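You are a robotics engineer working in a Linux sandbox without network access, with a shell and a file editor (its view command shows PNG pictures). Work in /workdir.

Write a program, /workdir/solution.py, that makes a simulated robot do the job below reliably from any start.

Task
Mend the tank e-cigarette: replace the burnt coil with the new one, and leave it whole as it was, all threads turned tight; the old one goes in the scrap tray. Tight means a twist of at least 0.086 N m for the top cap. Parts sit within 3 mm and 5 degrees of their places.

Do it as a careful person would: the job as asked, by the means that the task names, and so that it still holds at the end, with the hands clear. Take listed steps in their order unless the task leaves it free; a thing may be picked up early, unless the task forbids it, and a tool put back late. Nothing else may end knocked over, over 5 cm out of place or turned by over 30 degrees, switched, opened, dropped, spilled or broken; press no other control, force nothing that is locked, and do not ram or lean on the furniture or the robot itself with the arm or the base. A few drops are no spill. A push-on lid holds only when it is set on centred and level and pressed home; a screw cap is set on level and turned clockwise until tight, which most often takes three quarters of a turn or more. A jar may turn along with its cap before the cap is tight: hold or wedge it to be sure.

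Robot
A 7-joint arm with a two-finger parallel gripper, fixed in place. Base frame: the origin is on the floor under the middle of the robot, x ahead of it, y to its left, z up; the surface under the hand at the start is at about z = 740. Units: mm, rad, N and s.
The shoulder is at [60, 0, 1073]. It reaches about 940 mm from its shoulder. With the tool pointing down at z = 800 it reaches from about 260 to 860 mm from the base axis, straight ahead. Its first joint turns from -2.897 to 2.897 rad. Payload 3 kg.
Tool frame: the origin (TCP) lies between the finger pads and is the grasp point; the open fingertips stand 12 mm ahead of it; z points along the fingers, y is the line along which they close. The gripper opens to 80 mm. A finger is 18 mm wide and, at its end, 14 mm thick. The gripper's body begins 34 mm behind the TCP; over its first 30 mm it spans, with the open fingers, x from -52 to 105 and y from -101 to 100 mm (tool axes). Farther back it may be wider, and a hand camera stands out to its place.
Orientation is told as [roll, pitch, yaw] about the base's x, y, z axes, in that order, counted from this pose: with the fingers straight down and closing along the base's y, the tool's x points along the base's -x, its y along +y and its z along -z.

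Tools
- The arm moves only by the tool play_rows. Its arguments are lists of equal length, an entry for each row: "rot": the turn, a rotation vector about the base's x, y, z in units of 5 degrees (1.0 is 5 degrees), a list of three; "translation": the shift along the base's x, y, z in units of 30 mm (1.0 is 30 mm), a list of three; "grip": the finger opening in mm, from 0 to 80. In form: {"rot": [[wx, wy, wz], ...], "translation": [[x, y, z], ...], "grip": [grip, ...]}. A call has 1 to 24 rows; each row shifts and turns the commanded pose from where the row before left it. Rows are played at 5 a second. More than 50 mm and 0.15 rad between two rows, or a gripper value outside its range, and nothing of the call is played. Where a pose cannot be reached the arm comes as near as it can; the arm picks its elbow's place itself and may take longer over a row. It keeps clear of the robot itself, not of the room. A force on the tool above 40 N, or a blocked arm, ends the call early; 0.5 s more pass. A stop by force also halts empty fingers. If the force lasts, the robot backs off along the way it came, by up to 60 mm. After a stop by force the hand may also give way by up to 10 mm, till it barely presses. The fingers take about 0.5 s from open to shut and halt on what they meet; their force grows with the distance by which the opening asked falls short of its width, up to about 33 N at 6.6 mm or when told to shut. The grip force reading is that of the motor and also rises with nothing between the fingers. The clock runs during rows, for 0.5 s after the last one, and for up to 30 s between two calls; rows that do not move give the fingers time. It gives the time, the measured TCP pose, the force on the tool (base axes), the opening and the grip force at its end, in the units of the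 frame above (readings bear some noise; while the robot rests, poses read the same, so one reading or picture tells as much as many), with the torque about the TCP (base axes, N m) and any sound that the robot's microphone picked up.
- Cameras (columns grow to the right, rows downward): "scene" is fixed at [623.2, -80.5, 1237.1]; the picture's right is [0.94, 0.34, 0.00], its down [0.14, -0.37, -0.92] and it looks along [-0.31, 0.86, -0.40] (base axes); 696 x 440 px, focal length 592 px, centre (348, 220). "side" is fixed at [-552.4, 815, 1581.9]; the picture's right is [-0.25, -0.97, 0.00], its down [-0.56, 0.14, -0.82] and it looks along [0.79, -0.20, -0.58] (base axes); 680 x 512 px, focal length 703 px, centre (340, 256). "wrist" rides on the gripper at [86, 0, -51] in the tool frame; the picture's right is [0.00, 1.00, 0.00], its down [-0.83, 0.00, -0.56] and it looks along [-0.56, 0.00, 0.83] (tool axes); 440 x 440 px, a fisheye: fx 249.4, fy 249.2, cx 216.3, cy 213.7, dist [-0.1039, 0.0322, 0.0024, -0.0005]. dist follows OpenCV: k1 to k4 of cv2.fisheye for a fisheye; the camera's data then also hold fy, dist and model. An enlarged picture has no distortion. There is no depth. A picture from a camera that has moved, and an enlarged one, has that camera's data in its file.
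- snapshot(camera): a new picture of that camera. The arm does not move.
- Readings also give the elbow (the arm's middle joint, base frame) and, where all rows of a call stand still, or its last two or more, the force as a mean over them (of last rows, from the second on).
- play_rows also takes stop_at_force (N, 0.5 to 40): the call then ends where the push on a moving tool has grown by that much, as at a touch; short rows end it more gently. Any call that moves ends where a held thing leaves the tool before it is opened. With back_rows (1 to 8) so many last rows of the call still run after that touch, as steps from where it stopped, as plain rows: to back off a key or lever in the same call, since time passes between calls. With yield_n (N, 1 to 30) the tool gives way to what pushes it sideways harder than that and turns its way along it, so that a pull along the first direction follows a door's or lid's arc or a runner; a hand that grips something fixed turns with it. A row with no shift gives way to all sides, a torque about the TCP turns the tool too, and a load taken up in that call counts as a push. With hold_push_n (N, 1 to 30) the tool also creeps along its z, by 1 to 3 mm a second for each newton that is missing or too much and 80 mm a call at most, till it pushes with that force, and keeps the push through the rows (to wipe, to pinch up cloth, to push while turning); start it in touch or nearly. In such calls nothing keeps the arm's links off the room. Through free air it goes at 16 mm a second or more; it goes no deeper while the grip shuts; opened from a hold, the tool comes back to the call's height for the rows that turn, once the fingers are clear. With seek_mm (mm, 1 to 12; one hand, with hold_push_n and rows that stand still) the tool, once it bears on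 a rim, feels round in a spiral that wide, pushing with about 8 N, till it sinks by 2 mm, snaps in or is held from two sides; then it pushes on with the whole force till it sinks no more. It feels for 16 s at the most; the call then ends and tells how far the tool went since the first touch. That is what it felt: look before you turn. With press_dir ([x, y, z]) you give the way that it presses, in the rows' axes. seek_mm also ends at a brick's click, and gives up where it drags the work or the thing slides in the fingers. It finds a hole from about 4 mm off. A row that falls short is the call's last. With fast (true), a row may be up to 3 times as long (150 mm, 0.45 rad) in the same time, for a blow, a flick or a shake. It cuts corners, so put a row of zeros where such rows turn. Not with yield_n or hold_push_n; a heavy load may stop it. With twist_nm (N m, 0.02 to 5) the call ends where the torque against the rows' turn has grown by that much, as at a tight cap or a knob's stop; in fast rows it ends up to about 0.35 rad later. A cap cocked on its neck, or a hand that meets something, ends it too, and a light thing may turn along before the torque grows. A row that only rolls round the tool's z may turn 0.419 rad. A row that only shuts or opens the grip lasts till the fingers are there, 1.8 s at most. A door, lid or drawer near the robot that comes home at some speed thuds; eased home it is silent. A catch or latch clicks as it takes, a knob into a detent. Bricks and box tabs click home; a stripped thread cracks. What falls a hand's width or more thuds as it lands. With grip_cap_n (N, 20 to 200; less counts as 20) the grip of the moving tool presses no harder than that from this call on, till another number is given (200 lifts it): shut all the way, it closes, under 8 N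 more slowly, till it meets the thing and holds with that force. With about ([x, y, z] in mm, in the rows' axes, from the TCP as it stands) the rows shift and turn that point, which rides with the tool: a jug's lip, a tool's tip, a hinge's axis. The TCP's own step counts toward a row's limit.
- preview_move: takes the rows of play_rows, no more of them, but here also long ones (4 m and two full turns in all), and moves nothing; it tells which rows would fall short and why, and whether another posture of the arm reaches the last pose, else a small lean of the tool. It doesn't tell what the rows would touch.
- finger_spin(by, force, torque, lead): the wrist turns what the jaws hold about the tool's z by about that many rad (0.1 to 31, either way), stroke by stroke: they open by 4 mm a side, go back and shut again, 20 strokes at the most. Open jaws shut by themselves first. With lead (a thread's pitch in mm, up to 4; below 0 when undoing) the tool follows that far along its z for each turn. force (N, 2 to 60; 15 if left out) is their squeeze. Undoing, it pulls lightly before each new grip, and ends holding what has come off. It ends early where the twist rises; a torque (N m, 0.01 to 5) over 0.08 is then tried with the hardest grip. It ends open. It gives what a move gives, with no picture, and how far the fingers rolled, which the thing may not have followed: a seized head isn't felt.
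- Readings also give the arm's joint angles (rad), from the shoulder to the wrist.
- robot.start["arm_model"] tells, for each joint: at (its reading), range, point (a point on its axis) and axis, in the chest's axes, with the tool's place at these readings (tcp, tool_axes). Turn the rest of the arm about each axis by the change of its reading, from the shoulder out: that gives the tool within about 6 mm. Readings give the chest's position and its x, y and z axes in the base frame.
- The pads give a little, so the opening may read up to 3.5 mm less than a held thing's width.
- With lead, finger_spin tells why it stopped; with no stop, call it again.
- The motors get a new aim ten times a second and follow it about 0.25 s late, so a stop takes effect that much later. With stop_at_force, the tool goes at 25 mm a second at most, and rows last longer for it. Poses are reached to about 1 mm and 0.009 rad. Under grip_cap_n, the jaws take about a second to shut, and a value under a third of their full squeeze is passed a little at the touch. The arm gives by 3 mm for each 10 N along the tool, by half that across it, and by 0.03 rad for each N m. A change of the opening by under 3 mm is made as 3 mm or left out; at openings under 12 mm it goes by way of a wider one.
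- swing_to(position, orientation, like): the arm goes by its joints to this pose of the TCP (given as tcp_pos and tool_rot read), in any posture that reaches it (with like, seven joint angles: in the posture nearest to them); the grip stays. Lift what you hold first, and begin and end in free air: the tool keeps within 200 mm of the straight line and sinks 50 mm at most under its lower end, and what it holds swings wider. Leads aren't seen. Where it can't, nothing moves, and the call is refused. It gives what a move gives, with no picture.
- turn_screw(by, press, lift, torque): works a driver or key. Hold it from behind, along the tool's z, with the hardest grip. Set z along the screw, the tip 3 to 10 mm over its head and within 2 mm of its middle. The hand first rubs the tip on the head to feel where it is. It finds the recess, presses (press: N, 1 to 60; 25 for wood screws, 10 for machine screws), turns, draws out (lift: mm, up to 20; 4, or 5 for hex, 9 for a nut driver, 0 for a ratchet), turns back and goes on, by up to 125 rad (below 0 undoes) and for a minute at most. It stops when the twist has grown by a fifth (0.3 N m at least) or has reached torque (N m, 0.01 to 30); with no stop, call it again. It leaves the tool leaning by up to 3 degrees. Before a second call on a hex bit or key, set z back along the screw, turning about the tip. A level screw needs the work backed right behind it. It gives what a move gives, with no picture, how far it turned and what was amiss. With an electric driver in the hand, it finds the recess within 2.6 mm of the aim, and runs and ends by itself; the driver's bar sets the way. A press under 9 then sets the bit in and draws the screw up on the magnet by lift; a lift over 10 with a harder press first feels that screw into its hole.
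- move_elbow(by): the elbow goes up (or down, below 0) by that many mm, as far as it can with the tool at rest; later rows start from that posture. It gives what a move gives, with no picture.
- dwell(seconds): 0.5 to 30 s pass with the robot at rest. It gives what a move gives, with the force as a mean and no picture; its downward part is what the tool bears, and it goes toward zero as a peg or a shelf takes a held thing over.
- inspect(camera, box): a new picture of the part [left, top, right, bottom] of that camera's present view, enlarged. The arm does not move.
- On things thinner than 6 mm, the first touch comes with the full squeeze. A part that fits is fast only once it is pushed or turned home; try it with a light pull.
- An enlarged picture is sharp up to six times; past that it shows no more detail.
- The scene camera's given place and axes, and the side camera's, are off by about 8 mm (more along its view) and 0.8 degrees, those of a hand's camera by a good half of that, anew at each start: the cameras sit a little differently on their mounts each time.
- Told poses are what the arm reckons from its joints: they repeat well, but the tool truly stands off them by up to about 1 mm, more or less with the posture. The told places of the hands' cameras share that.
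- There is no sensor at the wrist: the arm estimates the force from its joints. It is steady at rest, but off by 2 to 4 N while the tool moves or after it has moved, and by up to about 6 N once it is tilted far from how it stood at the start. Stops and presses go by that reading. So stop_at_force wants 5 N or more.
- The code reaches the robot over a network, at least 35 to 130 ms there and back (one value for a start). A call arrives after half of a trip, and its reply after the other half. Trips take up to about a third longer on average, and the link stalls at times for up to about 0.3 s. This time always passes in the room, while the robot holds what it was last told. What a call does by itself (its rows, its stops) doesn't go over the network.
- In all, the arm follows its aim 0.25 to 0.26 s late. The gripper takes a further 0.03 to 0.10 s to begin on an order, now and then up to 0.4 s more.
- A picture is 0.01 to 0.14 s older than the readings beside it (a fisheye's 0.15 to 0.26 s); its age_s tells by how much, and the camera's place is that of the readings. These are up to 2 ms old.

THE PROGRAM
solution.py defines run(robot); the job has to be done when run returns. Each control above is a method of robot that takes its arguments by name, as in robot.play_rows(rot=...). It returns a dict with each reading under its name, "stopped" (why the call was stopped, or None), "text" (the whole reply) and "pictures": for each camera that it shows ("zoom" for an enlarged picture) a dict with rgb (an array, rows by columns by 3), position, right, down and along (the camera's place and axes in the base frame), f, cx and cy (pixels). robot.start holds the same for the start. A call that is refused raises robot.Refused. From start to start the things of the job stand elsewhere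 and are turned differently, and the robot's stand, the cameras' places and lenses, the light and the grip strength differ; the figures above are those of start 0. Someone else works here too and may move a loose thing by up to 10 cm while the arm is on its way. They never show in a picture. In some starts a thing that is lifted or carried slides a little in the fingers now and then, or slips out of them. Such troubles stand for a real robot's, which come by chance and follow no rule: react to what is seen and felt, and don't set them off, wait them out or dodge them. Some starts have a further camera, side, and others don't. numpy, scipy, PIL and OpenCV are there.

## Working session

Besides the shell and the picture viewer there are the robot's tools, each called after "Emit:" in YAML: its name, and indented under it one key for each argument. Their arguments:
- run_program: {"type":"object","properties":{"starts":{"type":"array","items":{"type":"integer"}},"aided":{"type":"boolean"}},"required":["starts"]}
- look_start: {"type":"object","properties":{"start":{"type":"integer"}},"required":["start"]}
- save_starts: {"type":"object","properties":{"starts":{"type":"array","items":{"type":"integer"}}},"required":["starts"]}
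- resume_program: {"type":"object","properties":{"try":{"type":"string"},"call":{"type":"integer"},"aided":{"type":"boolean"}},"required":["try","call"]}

Start 0 reads:
time_s: 0.0
tcp_pos: [337.7, 295.4, 1106.9]
tool_rot: [0.0, 0.002, -0.002]
wrist_force: [0.0, 0.0, 0.0]
torque: [0.0, 0.0, 0.0]
opening: 79.9
gripper_force: 0.1
joint angles: [0.984, -0.468, -0.15, 2.445, -0.072, 1.161, 0.88]
elbow: [32.1, -64.9, 1392.0]
chest position: [-0.1, -0.1, 1073.0]
chest axes: [[1.0, 0.0, 0.0], [0.0, 1.0, 0.0], [0.0, 0.0, 1.0]]
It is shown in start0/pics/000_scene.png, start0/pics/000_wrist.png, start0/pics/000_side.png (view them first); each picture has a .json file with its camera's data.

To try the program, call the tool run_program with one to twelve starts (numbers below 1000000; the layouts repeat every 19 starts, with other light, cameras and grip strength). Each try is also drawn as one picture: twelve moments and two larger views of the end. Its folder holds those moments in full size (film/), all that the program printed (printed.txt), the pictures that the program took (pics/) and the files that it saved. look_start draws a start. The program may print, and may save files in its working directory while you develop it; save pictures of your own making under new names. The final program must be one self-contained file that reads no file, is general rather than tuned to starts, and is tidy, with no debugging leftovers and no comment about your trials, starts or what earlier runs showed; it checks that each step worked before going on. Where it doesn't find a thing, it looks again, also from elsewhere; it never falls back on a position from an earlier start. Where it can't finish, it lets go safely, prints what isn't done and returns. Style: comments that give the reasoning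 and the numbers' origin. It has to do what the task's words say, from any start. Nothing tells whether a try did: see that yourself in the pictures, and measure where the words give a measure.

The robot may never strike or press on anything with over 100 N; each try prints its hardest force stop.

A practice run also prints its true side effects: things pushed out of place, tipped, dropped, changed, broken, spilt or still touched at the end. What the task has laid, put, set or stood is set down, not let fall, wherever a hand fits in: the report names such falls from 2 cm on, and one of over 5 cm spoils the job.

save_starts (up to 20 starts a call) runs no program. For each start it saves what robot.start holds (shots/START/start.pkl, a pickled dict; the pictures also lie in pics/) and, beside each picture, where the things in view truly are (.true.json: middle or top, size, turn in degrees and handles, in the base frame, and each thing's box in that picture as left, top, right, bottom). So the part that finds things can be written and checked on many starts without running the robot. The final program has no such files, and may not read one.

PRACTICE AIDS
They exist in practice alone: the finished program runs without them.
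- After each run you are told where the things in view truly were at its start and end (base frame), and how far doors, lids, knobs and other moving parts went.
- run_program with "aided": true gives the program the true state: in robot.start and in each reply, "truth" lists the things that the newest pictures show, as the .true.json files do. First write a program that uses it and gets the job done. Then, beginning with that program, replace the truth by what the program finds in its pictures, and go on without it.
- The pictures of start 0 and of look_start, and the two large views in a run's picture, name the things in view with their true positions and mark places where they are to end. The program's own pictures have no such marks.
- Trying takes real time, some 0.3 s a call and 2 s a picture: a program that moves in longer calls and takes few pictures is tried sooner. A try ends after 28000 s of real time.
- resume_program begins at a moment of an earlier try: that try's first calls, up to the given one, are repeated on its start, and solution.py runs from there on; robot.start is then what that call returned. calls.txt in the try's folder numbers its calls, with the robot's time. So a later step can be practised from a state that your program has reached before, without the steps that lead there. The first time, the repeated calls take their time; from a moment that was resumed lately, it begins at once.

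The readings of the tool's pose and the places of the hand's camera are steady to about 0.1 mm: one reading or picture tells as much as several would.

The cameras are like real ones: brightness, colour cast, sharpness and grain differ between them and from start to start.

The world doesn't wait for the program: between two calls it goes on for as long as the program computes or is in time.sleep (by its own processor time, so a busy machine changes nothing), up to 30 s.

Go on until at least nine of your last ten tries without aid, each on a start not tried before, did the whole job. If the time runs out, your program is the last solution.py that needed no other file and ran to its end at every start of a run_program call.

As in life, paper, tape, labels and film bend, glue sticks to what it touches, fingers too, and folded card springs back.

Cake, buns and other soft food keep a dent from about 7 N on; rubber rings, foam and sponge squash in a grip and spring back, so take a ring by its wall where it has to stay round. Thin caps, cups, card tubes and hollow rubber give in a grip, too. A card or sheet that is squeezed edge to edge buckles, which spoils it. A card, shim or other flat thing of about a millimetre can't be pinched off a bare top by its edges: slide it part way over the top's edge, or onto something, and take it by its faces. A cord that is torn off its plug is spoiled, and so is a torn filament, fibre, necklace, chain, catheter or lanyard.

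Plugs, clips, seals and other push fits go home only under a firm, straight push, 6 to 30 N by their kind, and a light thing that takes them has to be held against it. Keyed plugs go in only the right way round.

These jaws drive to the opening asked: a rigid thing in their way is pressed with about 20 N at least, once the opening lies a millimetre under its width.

```bash
cd /workdir; ls -laR . | head -50; for f in start0/pics/*.json; do echo $f; cat $f; echo; done; nproc; free -g; python3 -V
```

```text
.:
total 16
drwxr-xr-x  4 agent agent 4096 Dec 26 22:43 .
drwxr-xr-x 22 root  root  4096 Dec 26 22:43 ..
drwxr-xr-x  2 agent agent 4096 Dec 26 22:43 pics
drwxr-xr-x  3 agent agent 4096 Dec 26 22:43 start0

./pics:
total 8
drwxr-xr-x 2 agent agent 4096 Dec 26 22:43 .
drwxr-xr-x 4 agent agent 4096 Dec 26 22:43 ..

./start0:
total 12
drwxr-xr-x 3 agent agent 4096 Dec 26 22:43 .
drwxr-xr-x 4 agent agent 4096 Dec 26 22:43 ..
drwxr-xr-x 2 agent agent 4096 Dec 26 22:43 pics

./start0/pics:
total 1168
drwxr-xr-x 2 agent agent   4096 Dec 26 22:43 .
drwxr-xr-x 3 agent agent   4096 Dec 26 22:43 ..
-rw-r--r-- 1 agent agent    195 Jan  1  1970 000_scene.json
-rw-r--r-- 1 agent agent 413285 Jan  1  1970 000_scene.png
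-rw-r--r-- 1 agent agent    195 Jan  1  1970 000_side.json
-rw-r--r-- 1 agent agent 487417 Jan  1  1970 000_side.png
-rw-r--r-- 1 agent agent    270 Jan  1  1970 000_wrist.json
-rw-r--r-- 1 agent agent 271194 Jan  1  1970 000_wrist.png
start0/pics/000_scene.json
{"position": [623.2, -80.5, 1237.1], "right": [0.9403, 0.3404, 0.0], "down": [0.1357, -0.3748, -0.9171], "along": [-0.3122, 0.8624, -0.3986], "f": 591.9, "cx": 348.0, "cy": 220.0, "age_s": 0.091}
start0/pics/000_side.json
{"position": [-552.4, 815.0, 1581.9], "right": [-0.2454, -0.9694, 0.0], "down": [-0.5614, 0.1421, -0.8152], "along": [0.7903, -0.2, -0.5791], "f": 703.4, "cx": 340.0, "cy": 256.0, "age_s": 0.081}
start0/pics/000_wrist.json
{"position": [251.4, 296.8, 1158.5], "right": [0.002, 1.0, -0.0012], "down": [0.8278, -0.001, 0.5611], "along": [0.5611, -0.0022, -0.8278], "f": 249.4, "cx": 216.3, "cy": 213.7, "fy": 249.2, "dist": [-0.1039, 0.0322, 0.0024, -0.0005], "model": "fisheye", "age_s": 0.228}
2
               total        used        free      shared  buff/cache   available
Mem:               3           0           3           0           0           3
Swap:              0           0           0
Python 3.13.15
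```

View /workdir/start0/pics/000_scene.png

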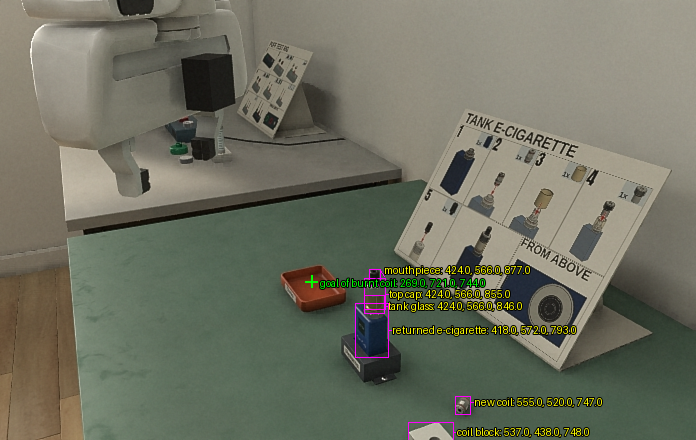

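View /workdir/start0/pics/000_wrist.png

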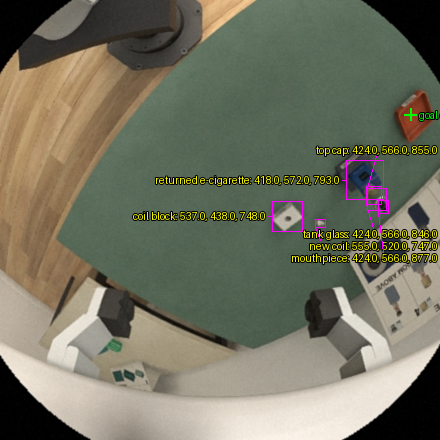

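View /workdir/start0/pics/000_side.png

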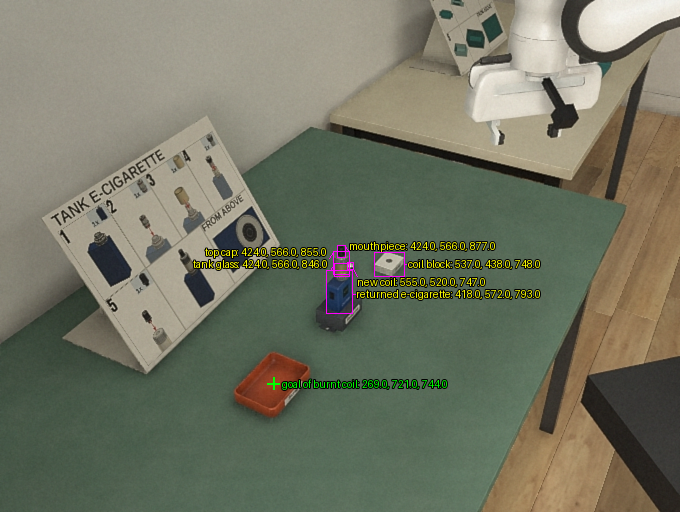

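Emit:
save_starts:
  starts: [0,1,2,3,4,5,6,7,8,9,10,11,12,13,14,15,16,17,18]

```text
shots/0: start.pkl, pics/000_scene.true.json, pics/000_wrist.true.json, pics/000_side.true.json
shots/1: start.pkl, pics/000_scene.true.json, pics/000_wrist.true.json, pics/000_side.true.json
shots/2: start.pkl, pics/000_scene.true.json, pics/000_wrist.true.json, pics/000_side.true.json
shots/3: start.pkl, pics/000_scene.true.json, pics/000_wrist.true.json, pics/000_side.true.json
shots/4: start.pkl, pics/000_scene.true.json, pics/000_wrist.true.json, pics/000_side.true.json
shots/5: start.pkl, pics/000_scene.true.json, pics/000_wrist.true.json, pics/000_side.true.json
shots/6: start.pkl, pics/000_scene.true.json, pics/000_wrist.true.json, pics/000_side.true.json
shots/7: start.pkl, pics/000_scene.true.json, pics/000_wrist.true.json, pics/000_side.true.json
shots/8: start.pkl, pics/000_scene.true.json, pics/000_wrist.true.json, pics/000_side.true.json
shots/9: start.pkl, pics/000_scene.true.json, pics/000_wrist.true.json, pics/000_side.true.json
shots/10: start.pkl, pics/000_scene.true.json, pics/000_wrist.true.json, pics/000_side.true.json
shots/11: start.pkl, pics/000_scene.true.json, pics/000_wrist.true.json, pics/000_side.true.json
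shots/12: start.pkl, pics/000_scene.true.json, pics/000_wrist.true.json, pics/000_side.true.json
shots/13: start.pkl, pics/000_scene.true.json, pics/000_wrist.true.json, pics/000_side.true.json
shots/14: start.pkl, pics/000_scene.true.json, pics/000_wrist.true.json, pics/000_side.true.json
shots/15: start.pkl, pics/000_scene.true.json, pics/000_wrist.true.json, pics/000_side.true.json
shots/16: start.pkl, pics/000_scene.true.json, pics/000_wrist.true.json, pics/000_side.true.json
shots/17: start.pkl, pics/000_scene.true.json, pics/000_wrist.true.json, pics/000_side.true.json
shots/18: start.pkl, pics/000_scene.true.json, pics/000_wrist.true.json, pics/000_side.true.json
```

```bash
cd /workdir; ls -R shots/0 shots/5; for f in shots/0/pics/*.true.json; do echo $f; cat $f; echo; done; python3 -c "
import pickle
s=pickle.load(open('shots/0/start.pkl','rb'))
for k,v in s.items():
    if k=='pictures':
        for c,p in v.items(): print(c,{a:(b if a!='rgb' else b.shape) for a,b in p.items()})
    else: print(k,repr(v))
"; pip list 2>/dev/null
```

```text
shots/0:
pics
start.pkl

shots/0/pics:
000_scene.json
000_scene.png
000_scene.true.json
000_side.json
000_side.png
000_side.true.json
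000_wrist.json
000_wrist.png
000_wrist.true.json

shots/5:
pics
start.pkl

shots/5/pics:
000_scene.json
000_scene.png
000_scene.true.json
000_side.json
000_side.png
000_side.true.json
000_wrist.json
000_wrist.png
000_wrist.true.json
shots/0/pics/000_scene.true.json
{"time_s": 0.0, "things": [{"name": "tank glass", "centre": [424.0, 566.0, 846.0], "size": [25.0, 25.0, 24.0], "yaw": -45.0, "tilt": 0, "foot_top_z": [833.0, 858.0], "box": [364, 295, 384, 313]}, {"name": "new coil", "centre": [555.0, 520.0, 747.0], "size": [14.0, 14.0, 21.0], "yaw": -102.0, "tilt": 93, "foot_top_z": [739.0, 755.0], "box": [455, 396, 470, 414]}, {"name": "top cap", "centre": [424.0, 566.0, 855.0], "size": [26.0, 26.0, 34.0], "yaw": -45.0, "tilt": 0, "foot_top_z": [837.0, 872.0], "box": [364, 278, 385, 309]}, {"name": "mouthpiece", "centre": [424.0, 566.0, 877.0], "size": [14.0, 14.0, 22.0], "yaw": -45.0, "tilt": 0, "foot_top_z": [866.0, 888.0], "box": [369, 269, 380, 285]}, {"name": "scrap tray", "top": [269.0, 721.0, 744.0], "size": [104.0, 74.0], "yaw": -45.0}, {"name": "returned e-cigarette", "centre": [418.0, 572.0, 793.0], "size": [48.0, 28.0, 95.0], "yaw": -45.0, "tilt": 0, "foot_top_z": [746.0, 841.0], "box": [355, 303, 388, 357]}, {"name": "coil block", "centre": [537.0, 438.0, 748.0], "size": [50.0, 40.0, 16.0], "yaw": -45.0, "tilt": 0, "foot_top_z": [740.0, 756.0], "box": [408, 422, 453, 440]}]}
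shots/0/pics/000_side.true.json
{"time_s": 0.0, "things": [{"name": "tank glass", "centre": [424.0, 566.0, 846.0], "size": [25.0, 25.0, 24.0], "yaw": -45.0, "tilt": 0, "foot_top_z": [833.0, 858.0], "box": [334, 263, 349, 276]}, {"name": "new coil", "centre": [555.0, 520.0, 747.0], "size": [14.0, 14.0, 21.0], "yaw": -102.0, "tilt": 93, "foot_top_z": [739.0, 755.0], "box": [347, 262, 353, 269]}, {"name": "top cap", "centre": [424.0, 566.0, 855.0], "size": [26.0, 26.0, 34.0], "yaw": -45.0, "tilt": 0, "foot_top_z": [837.0, 872.0], "box": [333, 251, 349, 274]}, {"name": "mouthpiece", "centre": [424.0, 566.0, 877.0], "size": [14.0, 14.0, 22.0], "yaw": -45.0, "tilt": 0, "foot_top_z": [866.0, 888.0], "box": [337, 245, 345, 257]}, {"name": "scrap tray", "top": [269.0, 721.0, 744.0], "size": [104.0, 74.0], "yaw": -45.0}, {"name": "returned e-cigarette", "centre": [418.0, 572.0, 793.0], "size": [48.0, 28.0, 95.0], "yaw": -45.0, "tilt": 0, "foot_top_z": [746.0, 841.0], "box": [326, 270, 352, 313]}, {"name": "coil block", "centre": [537.0, 438.0, 748.0], "size": [50.0, 40.0, 16.0], "yaw": -45.0, "tilt": 0, "foot_top_z": [740.0, 756.0], "box": [374, 252, 404, 276]}]}
shots/0/pics/000_wrist.true.json
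{"time_s": 0.0, "things": [{"name": "tank glass", "centre": [424.0, 566.0, 846.0], "size": [25.0, 25.0, 24.0], "yaw": -45.0, "tilt": 0, "foot_top_z": [833.0, 858.0], "box": [366, 186, 381, 204]}, {"name": "new coil", "centre": [555.0, 520.0, 747.0], "size": [14.0, 14.0, 21.0], "yaw": -102.0, "tilt": 93, "foot_top_z": [739.0, 755.0], "box": [315, 219, 325, 227]}, {"name": "top cap", "centre": [424.0, 566.0, 855.0], "size": [26.0, 26.0, 34.0], "yaw": -45.0, "tilt": 0, "foot_top_z": [837.0, 872.0], "box": [367, 188, 386, 210]}, {"name": "mouthpiece", "centre": [424.0, 566.0, 877.0], "size": [14.0, 14.0, 22.0], "yaw": -45.0, "tilt": 0, "foot_top_z": [866.0, 888.0], "box": [378, 200, 388, 213]}, {"name": "scrap tray", "top": [269.0, 721.0, 744.0], "size": [104.0, 74.0], "yaw": -45.0}, {"name": "returned e-cigarette", "centre": [418.0, 572.0, 793.0], "size": [48.0, 28.0, 95.0], "yaw": -45.0, "tilt": 0, "foot_top_z": [746.0, 841.0], "box": [346, 160, 383, 199]}, {"name": "coil block", "centre": [537.0, 438.0, 748.0], "size": [50.0, 40.0, 16.0], "yaw": -45.0, "tilt": 0, "foot_top_z": [740.0, 756.0], "box": [272, 201, 302, 231]}]}
stopped None
text 'time_s: 0.0\ntcp_pos: [337.7, 295.4, 1106.9]\ntool_rot: [0.0, 0.002, -0.002]\nwrist_force: [0.0, 0.0, 0.0]\ntorque: [0.0, 0.0, 0.0]\nopening: 79.9\ngripper_force: 0.1\njoint angles: [0.984, -0.468, -0.15, 2.445, -0.072, 1.161, 0.88]\nelbow: [32.1, -64.9, 1392.0]\nchest position: [-0.1, -0.1, 1073.0]\nchest axes: [[1.0, 0.0, 0.0], [0.0, 1.0, 0.0], [0.0, 0.0, 1.0]]'
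time_s 0.0
tcp_pos [337.7, 295.4, 1106.9]
tool_rot [0.0, 0.002, -0.002]
wrist_force [0.0, 0.0, 0.0]
torque [0.0, 0.0, 0.0]
opening 79.9
gripper_force 0.1
joint angles [0.984, -0.468, -0.15, 2.445, -0.072, 1.161, 0.88]
elbow [32.1, -64.9, 1392.0]
chest position [-0.1, -0.1, 1073.0]
chest axes [[1.0, 0.0, 0.0], [0.0, 1.0, 0.0], [0.0, 0.0, 1.0]]
scene {'position': array([ 623.2,  -80.5, 1237.1]), 'right': array([0.9403, 0.3404, 0.    ]), 'down': array([ 0.1357, -0.3748, -0.9171]), 'along': array([-0.3122,  0.8624, -0.3986]), 'f': 591.9, 'cx': 348.0, 'cy': 220.0, 'age_s': 0.091, 'rgb': (440, 696, 3)}
wrist {'position': array([ 251.4,  296.8, 1158.5]), 'right': array([ 0.002 ,  1.    , -0.0012]), 'down': array([ 0.8278, -0.001 ,  0.5611]), 'along': array([ 0.5611, -0.0022, -0.8278]), 'f': 249.4, 'cx': 216.3, 'cy': 213.7, 'fy': 249.2, 'dist': array([-0.1039,  0.0322,  0.0024, -0.0005]), 'model': 'fisheye', 'age_s': 0.228, 'rgb': (440, 440, 3)}
side {'position': array([-552.4,  815. , 1581.9]), 'right': array([-0.2454, -0.9694,  0.    ]), 'down': array([-0.5614,  0.1421, -0.8152]), 'along': array([ 0.7903, -0.2   , -0.5791]), 'f': 703.4, 'cx': 340.0, 'cy': 256.0, 'age_s': 0.081, 'rgb': (512, 680, 3)}
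arm_model {'at': [0.98402, -0.46775, -0.15062, 2.44573, -0.07191, 1.16134, 0.8793], 'range': [[-2.86234, 2.86234], [-1.72788, 1.72788], [-2.86234, 2.86234], [0.10472, 3.03687], [-2.86234, 2.86234], [-0.57596, 3.12414], [-3.64774, 2.07694]], 'point': [[60.0, 0.0, 0.0], [60.0, 0.0, 0.0], [-18.9, -118.6, 282.1], [31.7, -64.9, 318.8], [282.0, 227.7, 240.9], [282.0, 227.7, 240.9], [338.0, 295.4, 133.8]], 'axis': [[0.0, 0.0, 1.0], [-0.8327, 0.5537, 0.0], [-0.2496, -0.3754, 0.8926], [-0.7492, 0.6589, 0.0677], [0.5849, 0.706, -0.3993], [-0.7695, 0.6386, 0.0018], [-0.0023, 0.0001, -1.0]], 'slides': [False, False, False, False, False, False, False], 'tcp': [337.7, 295.4, 33.8], 'tool_axes': [[-1.0, 0.0011, 0.0023], [0.0011, 1.0, 0.0001], [-0.0023, 0.0001, -1.0]]}
```

```bash
cd /workdir; python3 -c "
import pickle,json,glob
for i in range(19):
    s=pickle.load(open(f'shots/{i}/start.pkl','rb'))
    print('==',i,s['tcp_pos'],s['tool_rot'],s['joint angles'],s['chest position'], list(s.keys())[-4:], s['arm_model']['point'][0])
    th={}
    for f in glob.glob(f'shots/{i}/pics/*.true.json'):
        for t in json.load(open(f))['things']:
            th.setdefault(t['name'],[t,[]])[1].append(f.split('_')[-1][:2])
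    for n,(t,c) in sorted(th.items()):
        print('   ',n,t.get('centre',t.get('top')),t['size'],t['yaw'],t.get('tilt'),t.get('foot_top_z'),c)
"; python3 -c "import cv2,scipy,numpy;print(cv2.__version__,scipy.__version__,numpy.__version__)"; python3 -c "import torch"; python3 -c "import matplotlib";python3 -c "import sklearn"
```

```text
== 0 [337.7, 295.4, 1106.9] [0.0, 0.002, -0.002] [0.984, -0.468, -0.15, 2.445, -0.072, 1.161, 0.88] [-0.1, -0.1, 1073.0] ['chest position', 'chest axes', 'pictures', 'arm_model'] [60.0, 0.0, 0.0]
    coil block [537.0, 438.0, 748.0] [50.0, 40.0, 16.0] -45.0 0 [740.0, 756.0] ['wr', 'si', 'sc']
    mouthpiece [424.0, 566.0, 877.0] [14.0, 14.0, 22.0] -45.0 0 [866.0, 888.0] ['wr', 'si', 'sc']
    new coil [555.0, 520.0, 747.0] [14.0, 14.0, 21.0] -102.0 93 [739.0, 755.0] ['wr', 'si', 'sc']
    returned e-cigarette [418.0, 572.0, 793.0] [48.0, 28.0, 95.0] -45.0 0 [746.0, 841.0] ['wr', 'si', 'sc']
    scrap tray [269.0, 721.0, 744.0] [104.0, 74.0] -45.0 None None ['wr', 'si', 'sc']
    tank glass [424.0, 566.0, 846.0] [25.0, 25.0, 24.0] -45.0 0 [833.0, 858.0] ['wr', 'si', 'sc']
    top cap [424.0, 566.0, 855.0] [26.0, 26.0, 34.0] -45.0 0 [837.0, 872.0] ['wr', 'si', 'sc']
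== 1 [-5.8, 503.1, 1128.2] [0.0, 0.0, 0.0] [0.511, -0.361, 1.068, 2.089, 0.332, 1.25, 1.442] [0.1, -0.1, 1073.1] ['chest position', 'chest axes', 'pictures', 'arm_model'] [60.0, 0.0, 0.0]
    mouthpiece [389.0, 530.0, 877.0] [14.0, 14.0, 22.0] -45.0 0 [866.0, 888.0] ['wr', 'si', 'sc']
    new coil [460.0, 517.0, 747.0] [14.0, 14.0, 21.0] -146.0 93 [739.0, 755.0] ['wr', 'si', 'sc']
    scrap tray [315.0, 464.0, 744.0] [104.0, 74.0] -97.0 None None ['wr', 'si', 'sc']
    tank glass [389.0, 530.0, 846.0] [25.0, 25.0, 24.0] -45.0 0 [833.0, 858.0] ['wr', 'si', 'sc']
    top cap [389.0, 530.0, 855.0] [26.0, 26.0, 34.0] -45.0 0 [837.0, 872.0] ['wr', 'si', 'sc']
== 2 [248.7, 407.9, 1041.3] [0.0, 0.0, 0.0] [1.122, -0.258, 0.016, 2.436, 0.005, 0.963, 1.134] [0.1, 0.1, 1072.9] ['chest position', 'chest axes', 'pictures', 'arm_model'] [60.0, 0.0, 0.0]
    coil block [573.0, 403.0, 748.0] [50.0, 40.0, 16.0] -45.0 0 [740.0, 756.0] ['wr', 'si', 'sc']
    mouthpiece [460.0, 530.0, 877.0] [14.0, 14.0, 22.0] -45.0 0 [866.0, 888.0] ['wr', 'si', 'sc']
    new coil [454.0, 426.0, 747.0] [14.0, 14.0, 21.0] 154.0 93 [739.0, 755.0] ['wr', 'si', 'sc']
    returned e-cigarette [453.0, 537.0, 793.0] [48.0, 28.0, 95.0] -45.0 0 [746.0, 841.0] ['wr', 'si', 'sc']
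    scrap tray [304.0, 686.0, 744.0] [104.0, 74.0] -45.0 None None ['wr', 'wr', 'si', 'si', 'sc', 'sc']
    tank glass [460.0, 530.0, 846.0] [25.0, 25.0, 24.0] -45.0 0 [833.0, 858.0] ['wr', 'si', 'sc']
    top cap [460.0, 530.0, 855.0] [26.0, 26.0, 34.0] -45.0 0 [837.0, 872.0] ['wr', 'si', 'sc']
== 3 [21.7, 554.2, 1121.2] [-0.002, 0.002, 0.0] [1.588, -0.009, 0.052, 1.948, 0.002, 1.203, 1.639] [0.1, 0.1, 1072.9] ['chest position', 'chest axes', 'pictures', 'arm_model'] [60.0, 0.0, 0.0]
    mouthpiece [460.0, 601.0, 877.0] [14.0, 14.0, 22.0] -45.0 0 [866.0, 888.0] ['wr', 'si', 'sc']
    new coil [364.0, 612.0, 747.0] [14.0, 14.0, 21.0] 73.0 93 [739.0, 755.0] ['wr', 'si', 'sc']
    scrap tray [304.0, 757.0, 744.0] [104.0, 74.0] -45.0 None None ['wr', 'si', 'sc']
    tank glass [460.0, 601.0, 846.0] [25.0, 25.0, 24.0] -45.0 0 [833.0, 858.0] ['wr', 'si', 'sc']
    top cap [460.0, 601.0, 855.0] [26.0, 26.0, 34.0] -45.0 0 [837.0, 872.0] ['wr', 'si', 'sc']
== 4 [434.8, -205.7, 1084.1] [0.0, 0.0, 0.0] [-0.129, -0.398, -0.346, 2.428, -0.148, 1.096, -0.38] [-0.0, -0.1, 1073.0] ['chest position', 'chest axes', 'pictures', 'arm_model'] [60.0, 0.0, 0.0]
    coil block [590.0, -20.0, 748.0] [50.0, 40.0, 16.0] -90.0 0 [740.0, 756.0] ['wr', 'si', 'sc']
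    mouthpiece [600.0, 150.0, 877.0] [14.0, 14.0, 22.0] -90.0 0 [866.0, 888.0] ['wr', 'si', 'sc']
    new coil [644.0, 32.0, 747.0] [14.0, 14.0, 21.0] 43.0 93 [739.0, 755.0] ['wr', 'si', 'sc']
    scrap tray [600.0, 370.0, 744.0] [104.0, 74.0] -90.0 None None ['wr', 'si', 'sc']
    tank glass [600.0, 150.0, 846.0] [25.0, 25.0, 24.0] -90.0 0 [833.0, 858.0] ['wr', 'si', 'sc']
    top cap [600.0, 150.0, 855.0] [26.0, 26.0, 34.0] -90.0 0 [837.0, 872.0] ['wr', 'si', 'sc']
== 5 [355.8, 432.4, 1068.3] [0.0, 0.0, 0.0] [0.963, -0.066, 0.007, 2.155, 0.0, 1.052, 0.97] [0.0, -0.2, 1073.0] ['chest position', 'chest axes', 'pictures', 'arm_model'] [60.0, 0.0, 0.0]
    mouthpiece [600.0, 100.0, 877.0] [14.0, 14.0, 22.0] -90.0 0 [866.0, 888.0] ['wr', 'si', 'sc']
    new coil [625.0, -17.0, 747.0] [14.0, 14.0, 21.0] 51.0 93 [739.0, 755.0] ['wr', 'si', 'sc']
    scrap tray [686.0, 149.0, 744.0] [104.0, 74.0] -86.0 None None ['wr', 'si', 'sc']
    tank glass [600.0, 100.0, 846.0] [25.0, 25.0, 24.0] -90.0 0 [833.0, 858.0] ['wr', 'si', 'sc']
    top cap [600.0, 100.0, 855.0] [26.0, 26.0, 34.0] -90.0 0 [837.0, 872.0] ['wr', 'si', 'sc']
== 6 [104.3, 474.2, 1117.2] [-0.002, 0.0, 0.0] [1.213, -0.255, 0.244, 2.222, 0.066, 1.169, 1.426] [-0.1, -0.0, 1073.1] ['chest position', 'chest axes', 'pictures', 'arm_model'] [60.0, 0.0, 0.0]
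    mouthpiece [354.0, 636.0, 877.0] [14.0, 14.0, 22.0] -45.0 0 [866.0, 888.0] ['wr', 'si', 'sc']
    new coil [377.0, 453.0, 747.0] [14.0, 14.0, 21.0] -31.0 93 [739.0, 755.0] ['wr', 'si', 'sc']
    returned e-cigarette [347.0, 643.0, 793.0] [48.0, 28.0, 95.0] -45.0 0 [746.0, 841.0] ['wr', 'si', 'sc']
    scrap tray [198.0, 792.0, 744.0] [104.0, 74.0] -45.0 None None ['wr', 'si', 'sc']
    tank glass [354.0, 636.0, 846.0] [25.0, 25.0, 24.0] -45.0 0 [833.0, 858.0] ['wr', 'si', 'sc']
    top cap [354.0, 636.0, 855.0] [26.0, 26.0, 34.0] -45.0 0 [837.0, 872.0] ['wr', 'si', 'sc']
== 7 [-105.9, 473.0, 1092.6] [-0.004, 0.0, 0.0] [1.396, -0.173, 0.487, 2.185, 0.091, 1.114, 1.838] [-0.2, 0.0, 1073.1] ['chest position', 'chest axes', 'pictures', 'arm_model'] [60.0, 0.0, 0.0]
    mouthpiece [354.0, 566.0, 877.0] [14.0, 14.0, 22.0] -45.0 0 [866.0, 888.0] ['wr', 'si', 'sc']
    new coil [393.0, 628.0, 747.0] [14.0, 14.0, 21.0] 132.0 93 [739.0, 755.0] ['wr', 'si', 'sc']
    scrap tray [198.0, 721.0, 744.0] [104.0, 74.0] -45.0 None None ['wr', 'si', 'sc']
    tank glass [354.0, 566.0, 846.0] [25.0, 25.0, 24.0] -45.0 0 [833.0, 858.0] ['wr', 'si', 'sc']
    top cap [354.0, 566.0, 855.0] [26.0, 26.0, 34.0] -45.0 0 [837.0, 872.0] ['wr', 'si', 'sc']
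== 8 [383.9, -117.8, 1066.0] [0.0, -0.002, 0.0] [-0.337, -0.641, -0.012, 2.688, -0.007, 1.093, -0.342] [0.1, -0.1, 1073.1] ['chest position', 'chest axes', 'pictures', 'arm_model'] [60.0, 0.0, 0.0]
    coil block [590.0, -70.0, 748.0] [50.0, 40.0, 16.0] -90.0 0 [740.0, 756.0] ['wr', 'si', 'sc']
    mouthpiece [600.0, 100.0, 877.0] [14.0, 14.0, 22.0] -90.0 0 [866.0, 888.0] ['wr', 'si', 'sc']
    new coil [507.0, -54.0, 747.0] [14.0, 14.0, 21.0] 58.0 93 [739.0, 755.0] ['wr', 'si', 'sc']
    returned e-cigarette [600.0, 109.0, 793.0] [48.0, 28.0, 95.0] -90.0 0 [746.0, 841.0] ['wr', 'si', 'sc']
    scrap tray [600.0, 320.0, 744.0] [104.0, 74.0] -90.0 None None ['wr', 'si', 'sc']
    tank glass [600.0, 100.0, 846.0] [25.0, 25.0, 24.0] -90.0 0 [833.0, 858.0] ['wr', 'si', 'sc']
    top cap [600.0, 100.0, 855.0] [26.0, 26.0, 34.0] -90.0 0 [837.0, 872.0] ['wr', 'si', 'sc']
== 9 [436.5, 21.3, 1087.2] [0.0, 0.0, 0.0] [0.056, -0.543, 0.0, 2.562, 0.0, 1.122, 0.056] [0.1, -0.0, 1073.0] ['chest position', 'chest axes', 'pictures', 'arm_model'] [60.0, 0.0, 0.0]
    mouthpiece [566.0, 566.0, 877.0] [14.0, 14.0, 22.0] -45.0 0 [866.0, 888.0] ['wr', 'si', 'sc']
    new coil [617.0, 511.0, 747.0] [14.0, 14.0, 21.0] 103.0 93 [739.0, 755.0] ['wr', 'si', 'sc']
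    scrap tray [503.0, 655.0, 744.0] [104.0, 74.0] 18.0 None None ['wr', 'si', 'sc']
    tank glass [566.0, 566.0, 846.0] [25.0, 25.0, 24.0] -45.0 0 [833.0, 858.0] ['wr', 'si', 'sc']
    top cap [566.0, 566.0, 855.0] [26.0, 26.0, 34.0] -45.0 0 [837.0, 872.0] ['wr', 'si', 'sc']
== 10 [443.3, 6.7, 1065.1] [0.001, 0.002, -0.002] [0.007, -0.501, 0.01, 2.587, 0.007, 1.056, 0.014] [-0.1, -0.1, 1073.0] ['chest position', 'chest axes', 'pictures', 'arm_model'] [60.0, 0.0, 0.0]
    coil block [590.0, -70.0, 748.0] [50.0, 40.0, 16.0] -90.0 0 [740.0, 756.0] ['wr', 'si', 'sc']
    mouthpiece [600.0, 100.0, 877.0] [14.0, 14.0, 22.0] -90.0 0 [866.0, 888.0] ['wr', 'si', 'sc']
    new coil [479.0, -54.0, 747.0] [14.0, 14.0, 21.0] 172.0 93 [739.0, 755.0] ['wr', 'si', 'sc']
    returned e-cigarette [600.0, 109.0, 793.0] [48.0, 28.0, 95.0] -90.0 0 [746.0, 841.0] ['wr', 'si', 'sc']
    scrap tray [600.0, 320.0, 744.0] [104.0, 74.0] -90.0 None None ['wr', 'si', 'sc']
    tank glass [600.0, 100.0, 846.0] [25.0, 25.0, 24.0] -90.0 0 [833.0, 858.0] ['wr', 'si', 'sc']
    top cap [600.0, 100.0, 855.0] [26.0, 26.0, 34.0] -90.0 0 [837.0, 872.0] ['wr', 'si', 'sc']
== 11 [-7.8, 527.6, 1114.1] [0.002, 0.0, 0.0] [0.339, -0.291, 1.258, 2.039, 0.297, 1.208, 1.475] [0.1, 0.1, 1072.8] ['chest position', 'chest axes', 'pictures', 'arm_model'] [60.0, 0.0, 0.0]
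    mouthpiece [389.0, 530.0, 877.0] [14.0, 14.0, 22.0] -45.0 0 [866.0, 888.0] ['wr', 'si', 'sc']
    new coil [369.0, 638.0, 747.0] [14.0, 14.0, 21.0] 1.0 93 [739.0, 755.0] ['wr', 'si', 'sc']
    scrap tray [233.0, 686.0, 744.0] [104.0, 74.0] -45.0 None None ['wr', 'si', 'sc']
    tank glass [389.0, 530.0, 846.0] [25.0, 25.0, 24.0] -45.0 0 [833.0, 858.0] ['wr', 'si', 'sc']
    top cap [389.0, 530.0, 855.0] [26.0, 26.0, 34.0] -45.0 0 [837.0, 872.0] ['wr', 'si', 'sc']
== 12 [398.2, 148.9, 1087.0] [0.0, 0.0, 0.0] [0.38, -0.569, 0.031, 2.581, 0.017, 1.129, 0.4] [0.2, -0.1, 1072.9] ['chest position', 'chest axes', 'pictures', 'arm_model'] [60.0, 0.0, 0.0]
    mouthpiece [424.0, 566.0, 877.0] [14.0, 14.0, 22.0] -45.0 0 [866.0, 888.0] ['wr', 'si', 'sc']
    new coil [433.0, 397.0, 747.0] [14.0, 14.0, 21.0] 98.0 93 [739.0, 755.0] ['wr', 'si', 'sc']
    scrap tray [269.0, 721.0, 744.0] [104.0, 74.0] -45.0 None None ['wr', 'si', 'sc']
    tank glass [424.0, 566.0, 846.0] [25.0, 25.0, 24.0] -45.0 0 [833.0, 858.0] ['wr', 'si', 'sc']
    top cap [424.0, 566.0, 855.0] [26.0, 26.0, 34.0] -45.0 0 [837.0, 872.0] ['wr', 'si', 'sc']
== 13 [376.9, 314.3, 1115.9] [0.0, -0.001, 0.0] [0.775, -0.339, 0.007, 2.314, 0.002, 1.166, 0.78] [-0.2, 0.2, 1073.0] ['chest position', 'chest axes', 'pictures', 'arm_model'] [60.0, 0.0, 0.0]
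    coil block [502.0, 403.0, 748.0] [50.0, 40.0, 16.0] -45.0 0 [740.0, 756.0] ['wr', 'si', 'sc']
    mouthpiece [389.0, 530.0, 877.0] [14.0, 14.0, 22.0] -45.0 0 [866.0, 888.0] ['wr', 'si', 'sc']
    new coil [301.0, 535.0, 747.0] [14.0, 14.0, 21.0] -45.0 93 [739.0, 755.0] ['wr', 'si', 'sc']
    returned e-cigarette [383.0, 537.0, 793.0] [48.0, 28.0, 95.0] -45.0 0 [746.0, 841.0] ['wr', 'si', 'sc']
    scrap tray [233.0, 686.0, 744.0] [104.0, 74.0] -45.0 None None ['wr', 'si', 'sc']
    tank glass [389.0, 530.0, 846.0] [25.0, 25.0, 24.0] -45.0 0 [833.0, 858.0] ['wr', 'si', 'sc']
    top cap [389.0, 530.0, 855.0] [26.0, 26.0, 34.0] -45.0 0 [837.0, 872.0] ['wr', 'si', 'sc']
== 14 [4.6, 524.2, 1058.2] [0.0, 0.0, -0.002] [1.377, -0.049, 0.295, 2.159, 0.016, 1.03, 1.665] [-0.0, 0.1, 1072.7] ['chest position', 'chest axes', 'pictures', 'arm_model'] [60.0, 0.0, 0.0]
    mouthpiece [460.0, 601.0, 877.0] [14.0, 14.0, 22.0] -45.0 0 [866.0, 888.0] ['wr', 'si', 'sc']
    new coil [369.0, 748.0, 747.0] [14.0, 14.0, 21.0] 146.0 93 [739.0, 755.0] ['wr', 'si', 'sc']
    scrap tray [372.0, 559.0, 744.0] [104.0, 74.0] 46.0 None None ['wr', 'si', 'sc']
    tank glass [460.0, 601.0, 846.0] [25.0, 25.0, 24.0] -45.0 0 [833.0, 858.0] ['wr', 'si', 'sc']
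    top cap [460.0, 601.0, 855.0] [26.0, 26.0, 34.0] -45.0 0 [837.0, 872.0] ['wr', 'si', 'sc']
== 15 [387.1, 136.9, 1059.8] [0.0, 0.0, 0.0] [0.492, -0.599, -0.091, 2.674, -0.058, 1.066, 0.445] [0.1, 0.1, 1073.0] ['chest position', 'chest axes', 'pictures', 'arm_model'] [60.0, 0.0, 0.0]
    coil block [573.0, 332.0, 748.0] [50.0, 40.0, 16.0] -45.0 0 [740.0, 756.0] ['wr', 'si', 'sc']
    mouthpiece [460.0, 460.0, 877.0] [14.0, 14.0, 22.0] -45.0 0 [866.0, 888.0] ['wr', 'si', 'sc']
    new coil [454.0, 383.0, 747.0] [14.0, 14.0, 21.0] 164.0 93 [739.0, 755.0] ['wr', 'si', 'sc']
    returned e-cigarette [453.0, 466.0, 793.0] [48.0, 28.0, 95.0] -45.0 0 [746.0, 841.0] ['wr', 'si', 'sc']
    scrap tray [304.0, 615.0, 744.0] [104.0, 74.0] -45.0 None None ['wr', 'si', 'sc']
    tank glass [460.0, 460.0, 846.0] [25.0, 25.0, 24.0] -45.0 0 [833.0, 858.0] ['wr', 'si', 'sc']
    top cap [460.0, 460.0, 855.0] [26.0, 26.0, 34.0] -45.0 0 [837.0, 872.0] ['wr', 'si', 'sc']
== 16 [404.8, -171.9, 1143.5] [0.0, 0.0, 0.0] [-0.421, -0.548, -0.035, 2.419, -0.019, 1.269, -0.445] [0.0, -0.2, 1073.0] ['chest position', 'chest axes', 'pictures', 'arm_model'] [60.0, 0.0, 0.0]
    coil block [590.0, -70.0, 748.0] [50.0, 40.0, 16.0] -90.0 0 [740.0, 756.0] ['wr', 'si', 'sc']
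    mouthpiece [600.0, 100.0, 877.0] [14.0, 14.0, 22.0] -90.0 0 [866.0, 888.0] ['wr', 'si', 'sc']
    new coil [643.0, -41.0, 747.0] [14.0, 14.0, 21.0] 101.0 93 [739.0, 755.0] ['wr', 'si', 'sc']
    scrap tray [600.0, 320.0, 744.0] [104.0, 74.0] -90.0 None None ['wr', 'si', 'sc']
    tank glass [600.0, 100.0, 846.0] [25.0, 25.0, 24.0] -90.0 0 [833.0, 858.0] ['wr', 'si', 'sc']
    top cap [600.0, 100.0, 855.0] [26.0, 26.0, 34.0] -90.0 0 [837.0, 872.0] ['wr', 'si', 'sc']
== 17 [376.4, 306.2, 1119.1] [0.0, 0.0, 0.0] [0.763, -0.36, 0.005, 2.325, 0.002, 1.176, 0.768] [0.1, 0.1, 1073.1] ['chest position', 'chest axes', 'pictures', 'arm_model'] [60.0, 0.0, 0.0]
    coil block [467.0, 509.0, 748.0] [50.0, 40.0, 16.0] -45.0 0 [740.0, 756.0] ['wr', 'si', 'sc']
    mouthpiece [354.0, 636.0, 877.0] [14.0, 14.0, 22.0] -45.0 0 [866.0, 888.0] ['wr', 'si', 'sc']
    new coil [332.0, 536.0, 747.0] [14.0, 14.0, 21.0] -7.0 93 [739.0, 755.0] ['wr', 'si', 'sc']
    scrap tray [198.0, 792.0, 744.0] [104.0, 74.0] -45.0 None None ['wr', 'si', 'sc']
    tank glass [354.0, 636.0, 846.0] [25.0, 25.0, 24.0] -45.0 0 [833.0, 858.0] ['wr', 'si', 'sc']
    top cap [354.0, 636.0, 855.0] [26.0, 26.0, 34.0] -45.0 0 [837.0, 872.0] ['wr', 'si', 'sc']
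== 18 [384.6, -53.0, 1071.0] [0.002, 0.0, 0.002] [-0.049, -0.707, -0.105, 2.714, -0.075, 1.133, -0.098] [0.0, -0.1, 1073.1] ['chest position', 'chest axes', 'pictures', 'arm_model'] [60.0, 0.0, 0.0]
    coil block [590.0, -20.0, 748.0] [50.0, 40.0, 16.0] -90.0 0 [740.0, 756.0] ['wr', 'si', 'sc']
    mouthpiece [600.0, 150.0, 877.0] [14.0, 14.0, 22.0] -90.0 0 [866.0, 888.0] ['wr', 'si', 'sc']
    new coil [693.0, 261.0, 747.0] [14.0, 14.0, 21.0] -127.0 93 [739.0, 755.0] ['wr', 'si', 'sc']
    returned e-cigarette [600.0, 159.0, 793.0] [48.0, 28.0, 95.0] -90.0 0 [746.0, 841.0] ['wr', 'si', 'sc']
    scrap tray [600.0, 370.0, 744.0] [104.0, 74.0] -90.0 None None ['wr', 'si', 'sc']
    tank glass [600.0, 150.0, 846.0] [25.0, 25.0, 24.0] -90.0 0 [833.0, 858.0] ['wr', 'si', 'sc']
    top cap [600.0, 150.0, 855.0] [26.0, 26.0, 34.0] -90.0 0 [837.0, 872.0] ['wr', 'si', 'sc']
4.12.0 1.16.1 2.3.5Traceback (most recent call last):
  File "<string>", line 1, in <module>
    import torch
ModuleNotFoundError: No module named 'torch'
Traceback (most recent call last):
  File "<string>", line 1, in <module>
    import matplotlib
ModuleNotFoundError: No module named 'matplotlib'
Traceback (most recent call last):
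  File "<string>", line 1, in <module>
    import sklearn
ModuleNotFoundError: No module named 'sklearn'
```

```bash
cd /workdir; mkdir -p dev; python3 -c "
import cv2,numpy as np
for cam in ['scene','wrist','side']:
    ims=[cv2.imread(f'shots/{i}/pics/000_{cam}.png') for i in range(19)]
    h=max(i.shape[0] for i in ims);w=max(i.shape[1] for i in ims)
    ims=[np.pad(i,((0,h-i.shape[0]),(0,w-i.shape[1]),(0,0))) for i in ims]+[np.zeros((h,w,3),np.uint8)]
    for k,i in enumerate(ims): cv2.putText(i,str(k),(5,30),0,1,(0,255,255),2)
    m=np.vstack([np.hstack(ims[r*4:r*4+4]) for r in range(5)])
    m=cv2.resize(m,None,fx=2000/m.shape[1],fy=2000/m.shape[1],interpolation=cv2.INTER_AREA) if m.shape[1]>2000 else m
    cv2.imwrite(f'dev/all_{cam}.jpg',m)
"
```

```text
(no output)
```

View /workdir/dev/all_scene.jpg

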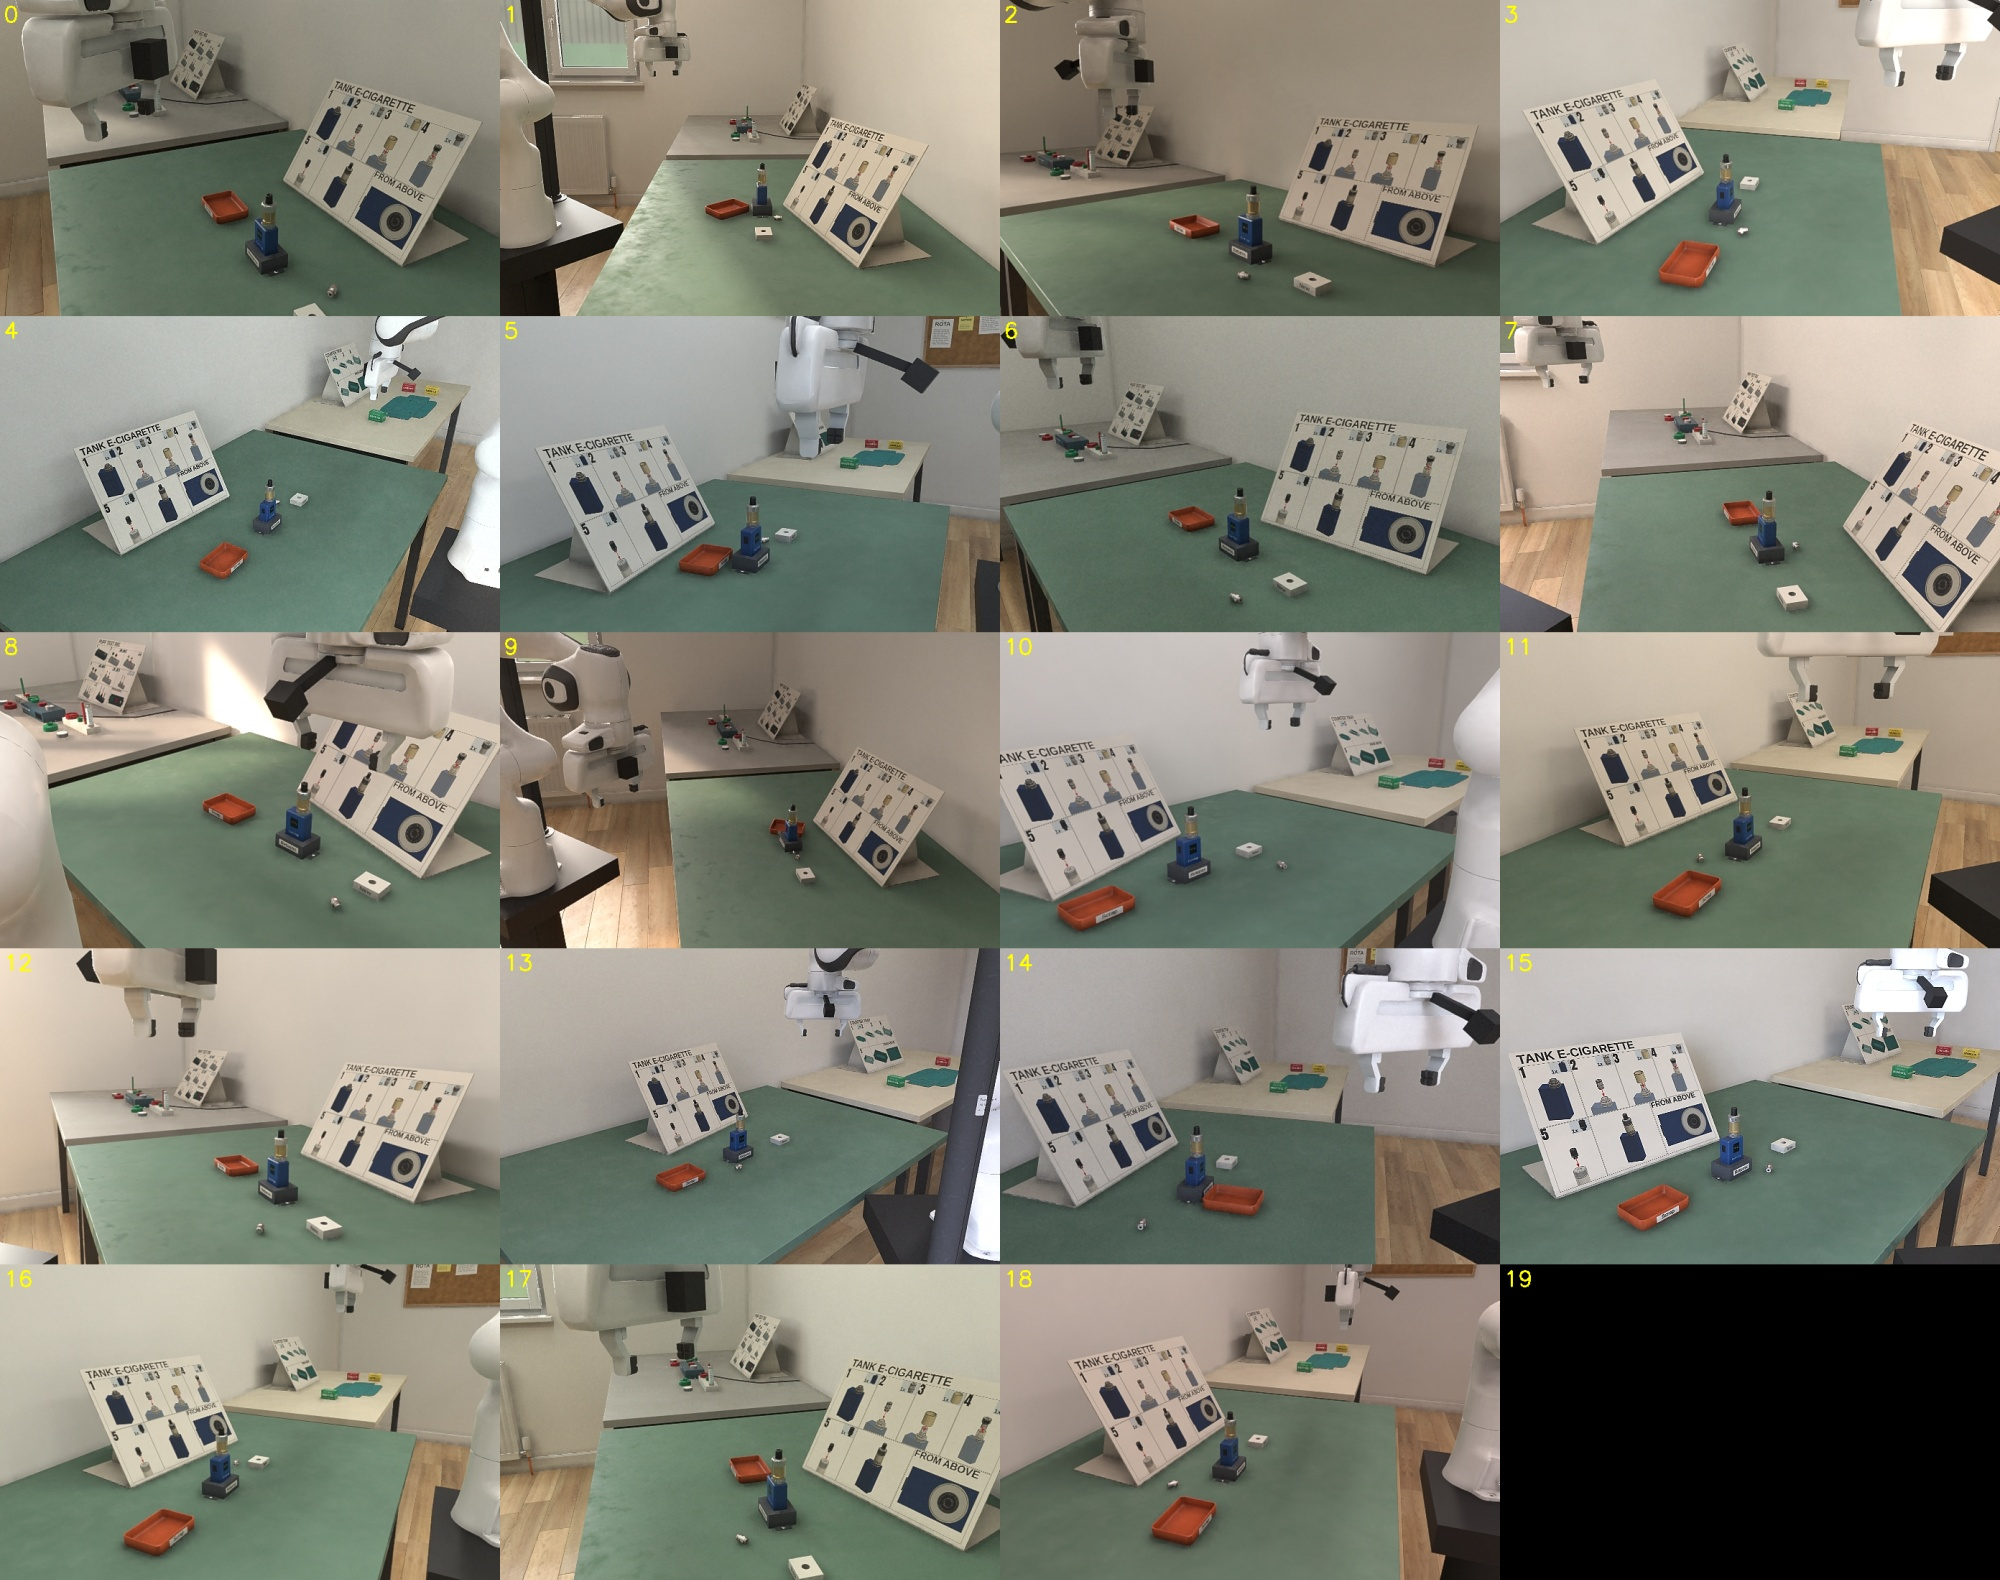

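View /workdir/dev/all_wrist.jpg

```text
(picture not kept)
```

```bash
cd /workdir; cat > solution.py <<'EOF'
import numpy as np
def run(robot):
    s=robot.start
    print(dir(robot))
    r=robot.inspect(camera='scene', box=[385,100,675,375])
    print(r['text']); print({k:(v if k!='rgb' else v.shape) for k,v in r['pictures']['zoom'].items()})
    robot.inspect(camera='scene', box=[420,110,560,250])
    robot.inspect(camera='scene', box=[520,130,660,270])
    robot.inspect(camera='scene', box=[390,180,530,320])
    robot.inspect(camera='scene', box=[480,230,620,370])
    robot.inspect(camera='scene', box=[310,265,430,385])
    robot.inspect(camera='scene', box=[400,370,500,440])
    r=robot.inspect(camera='wrist', box=[290,160,400,240])
    print(r['text']); print({k:(v if k!='rgb' else v.shape) for k,v in r['pictures']['zoom'].items()})
    print(r.get('truth'))
EOF
```

```text
(no output)
```

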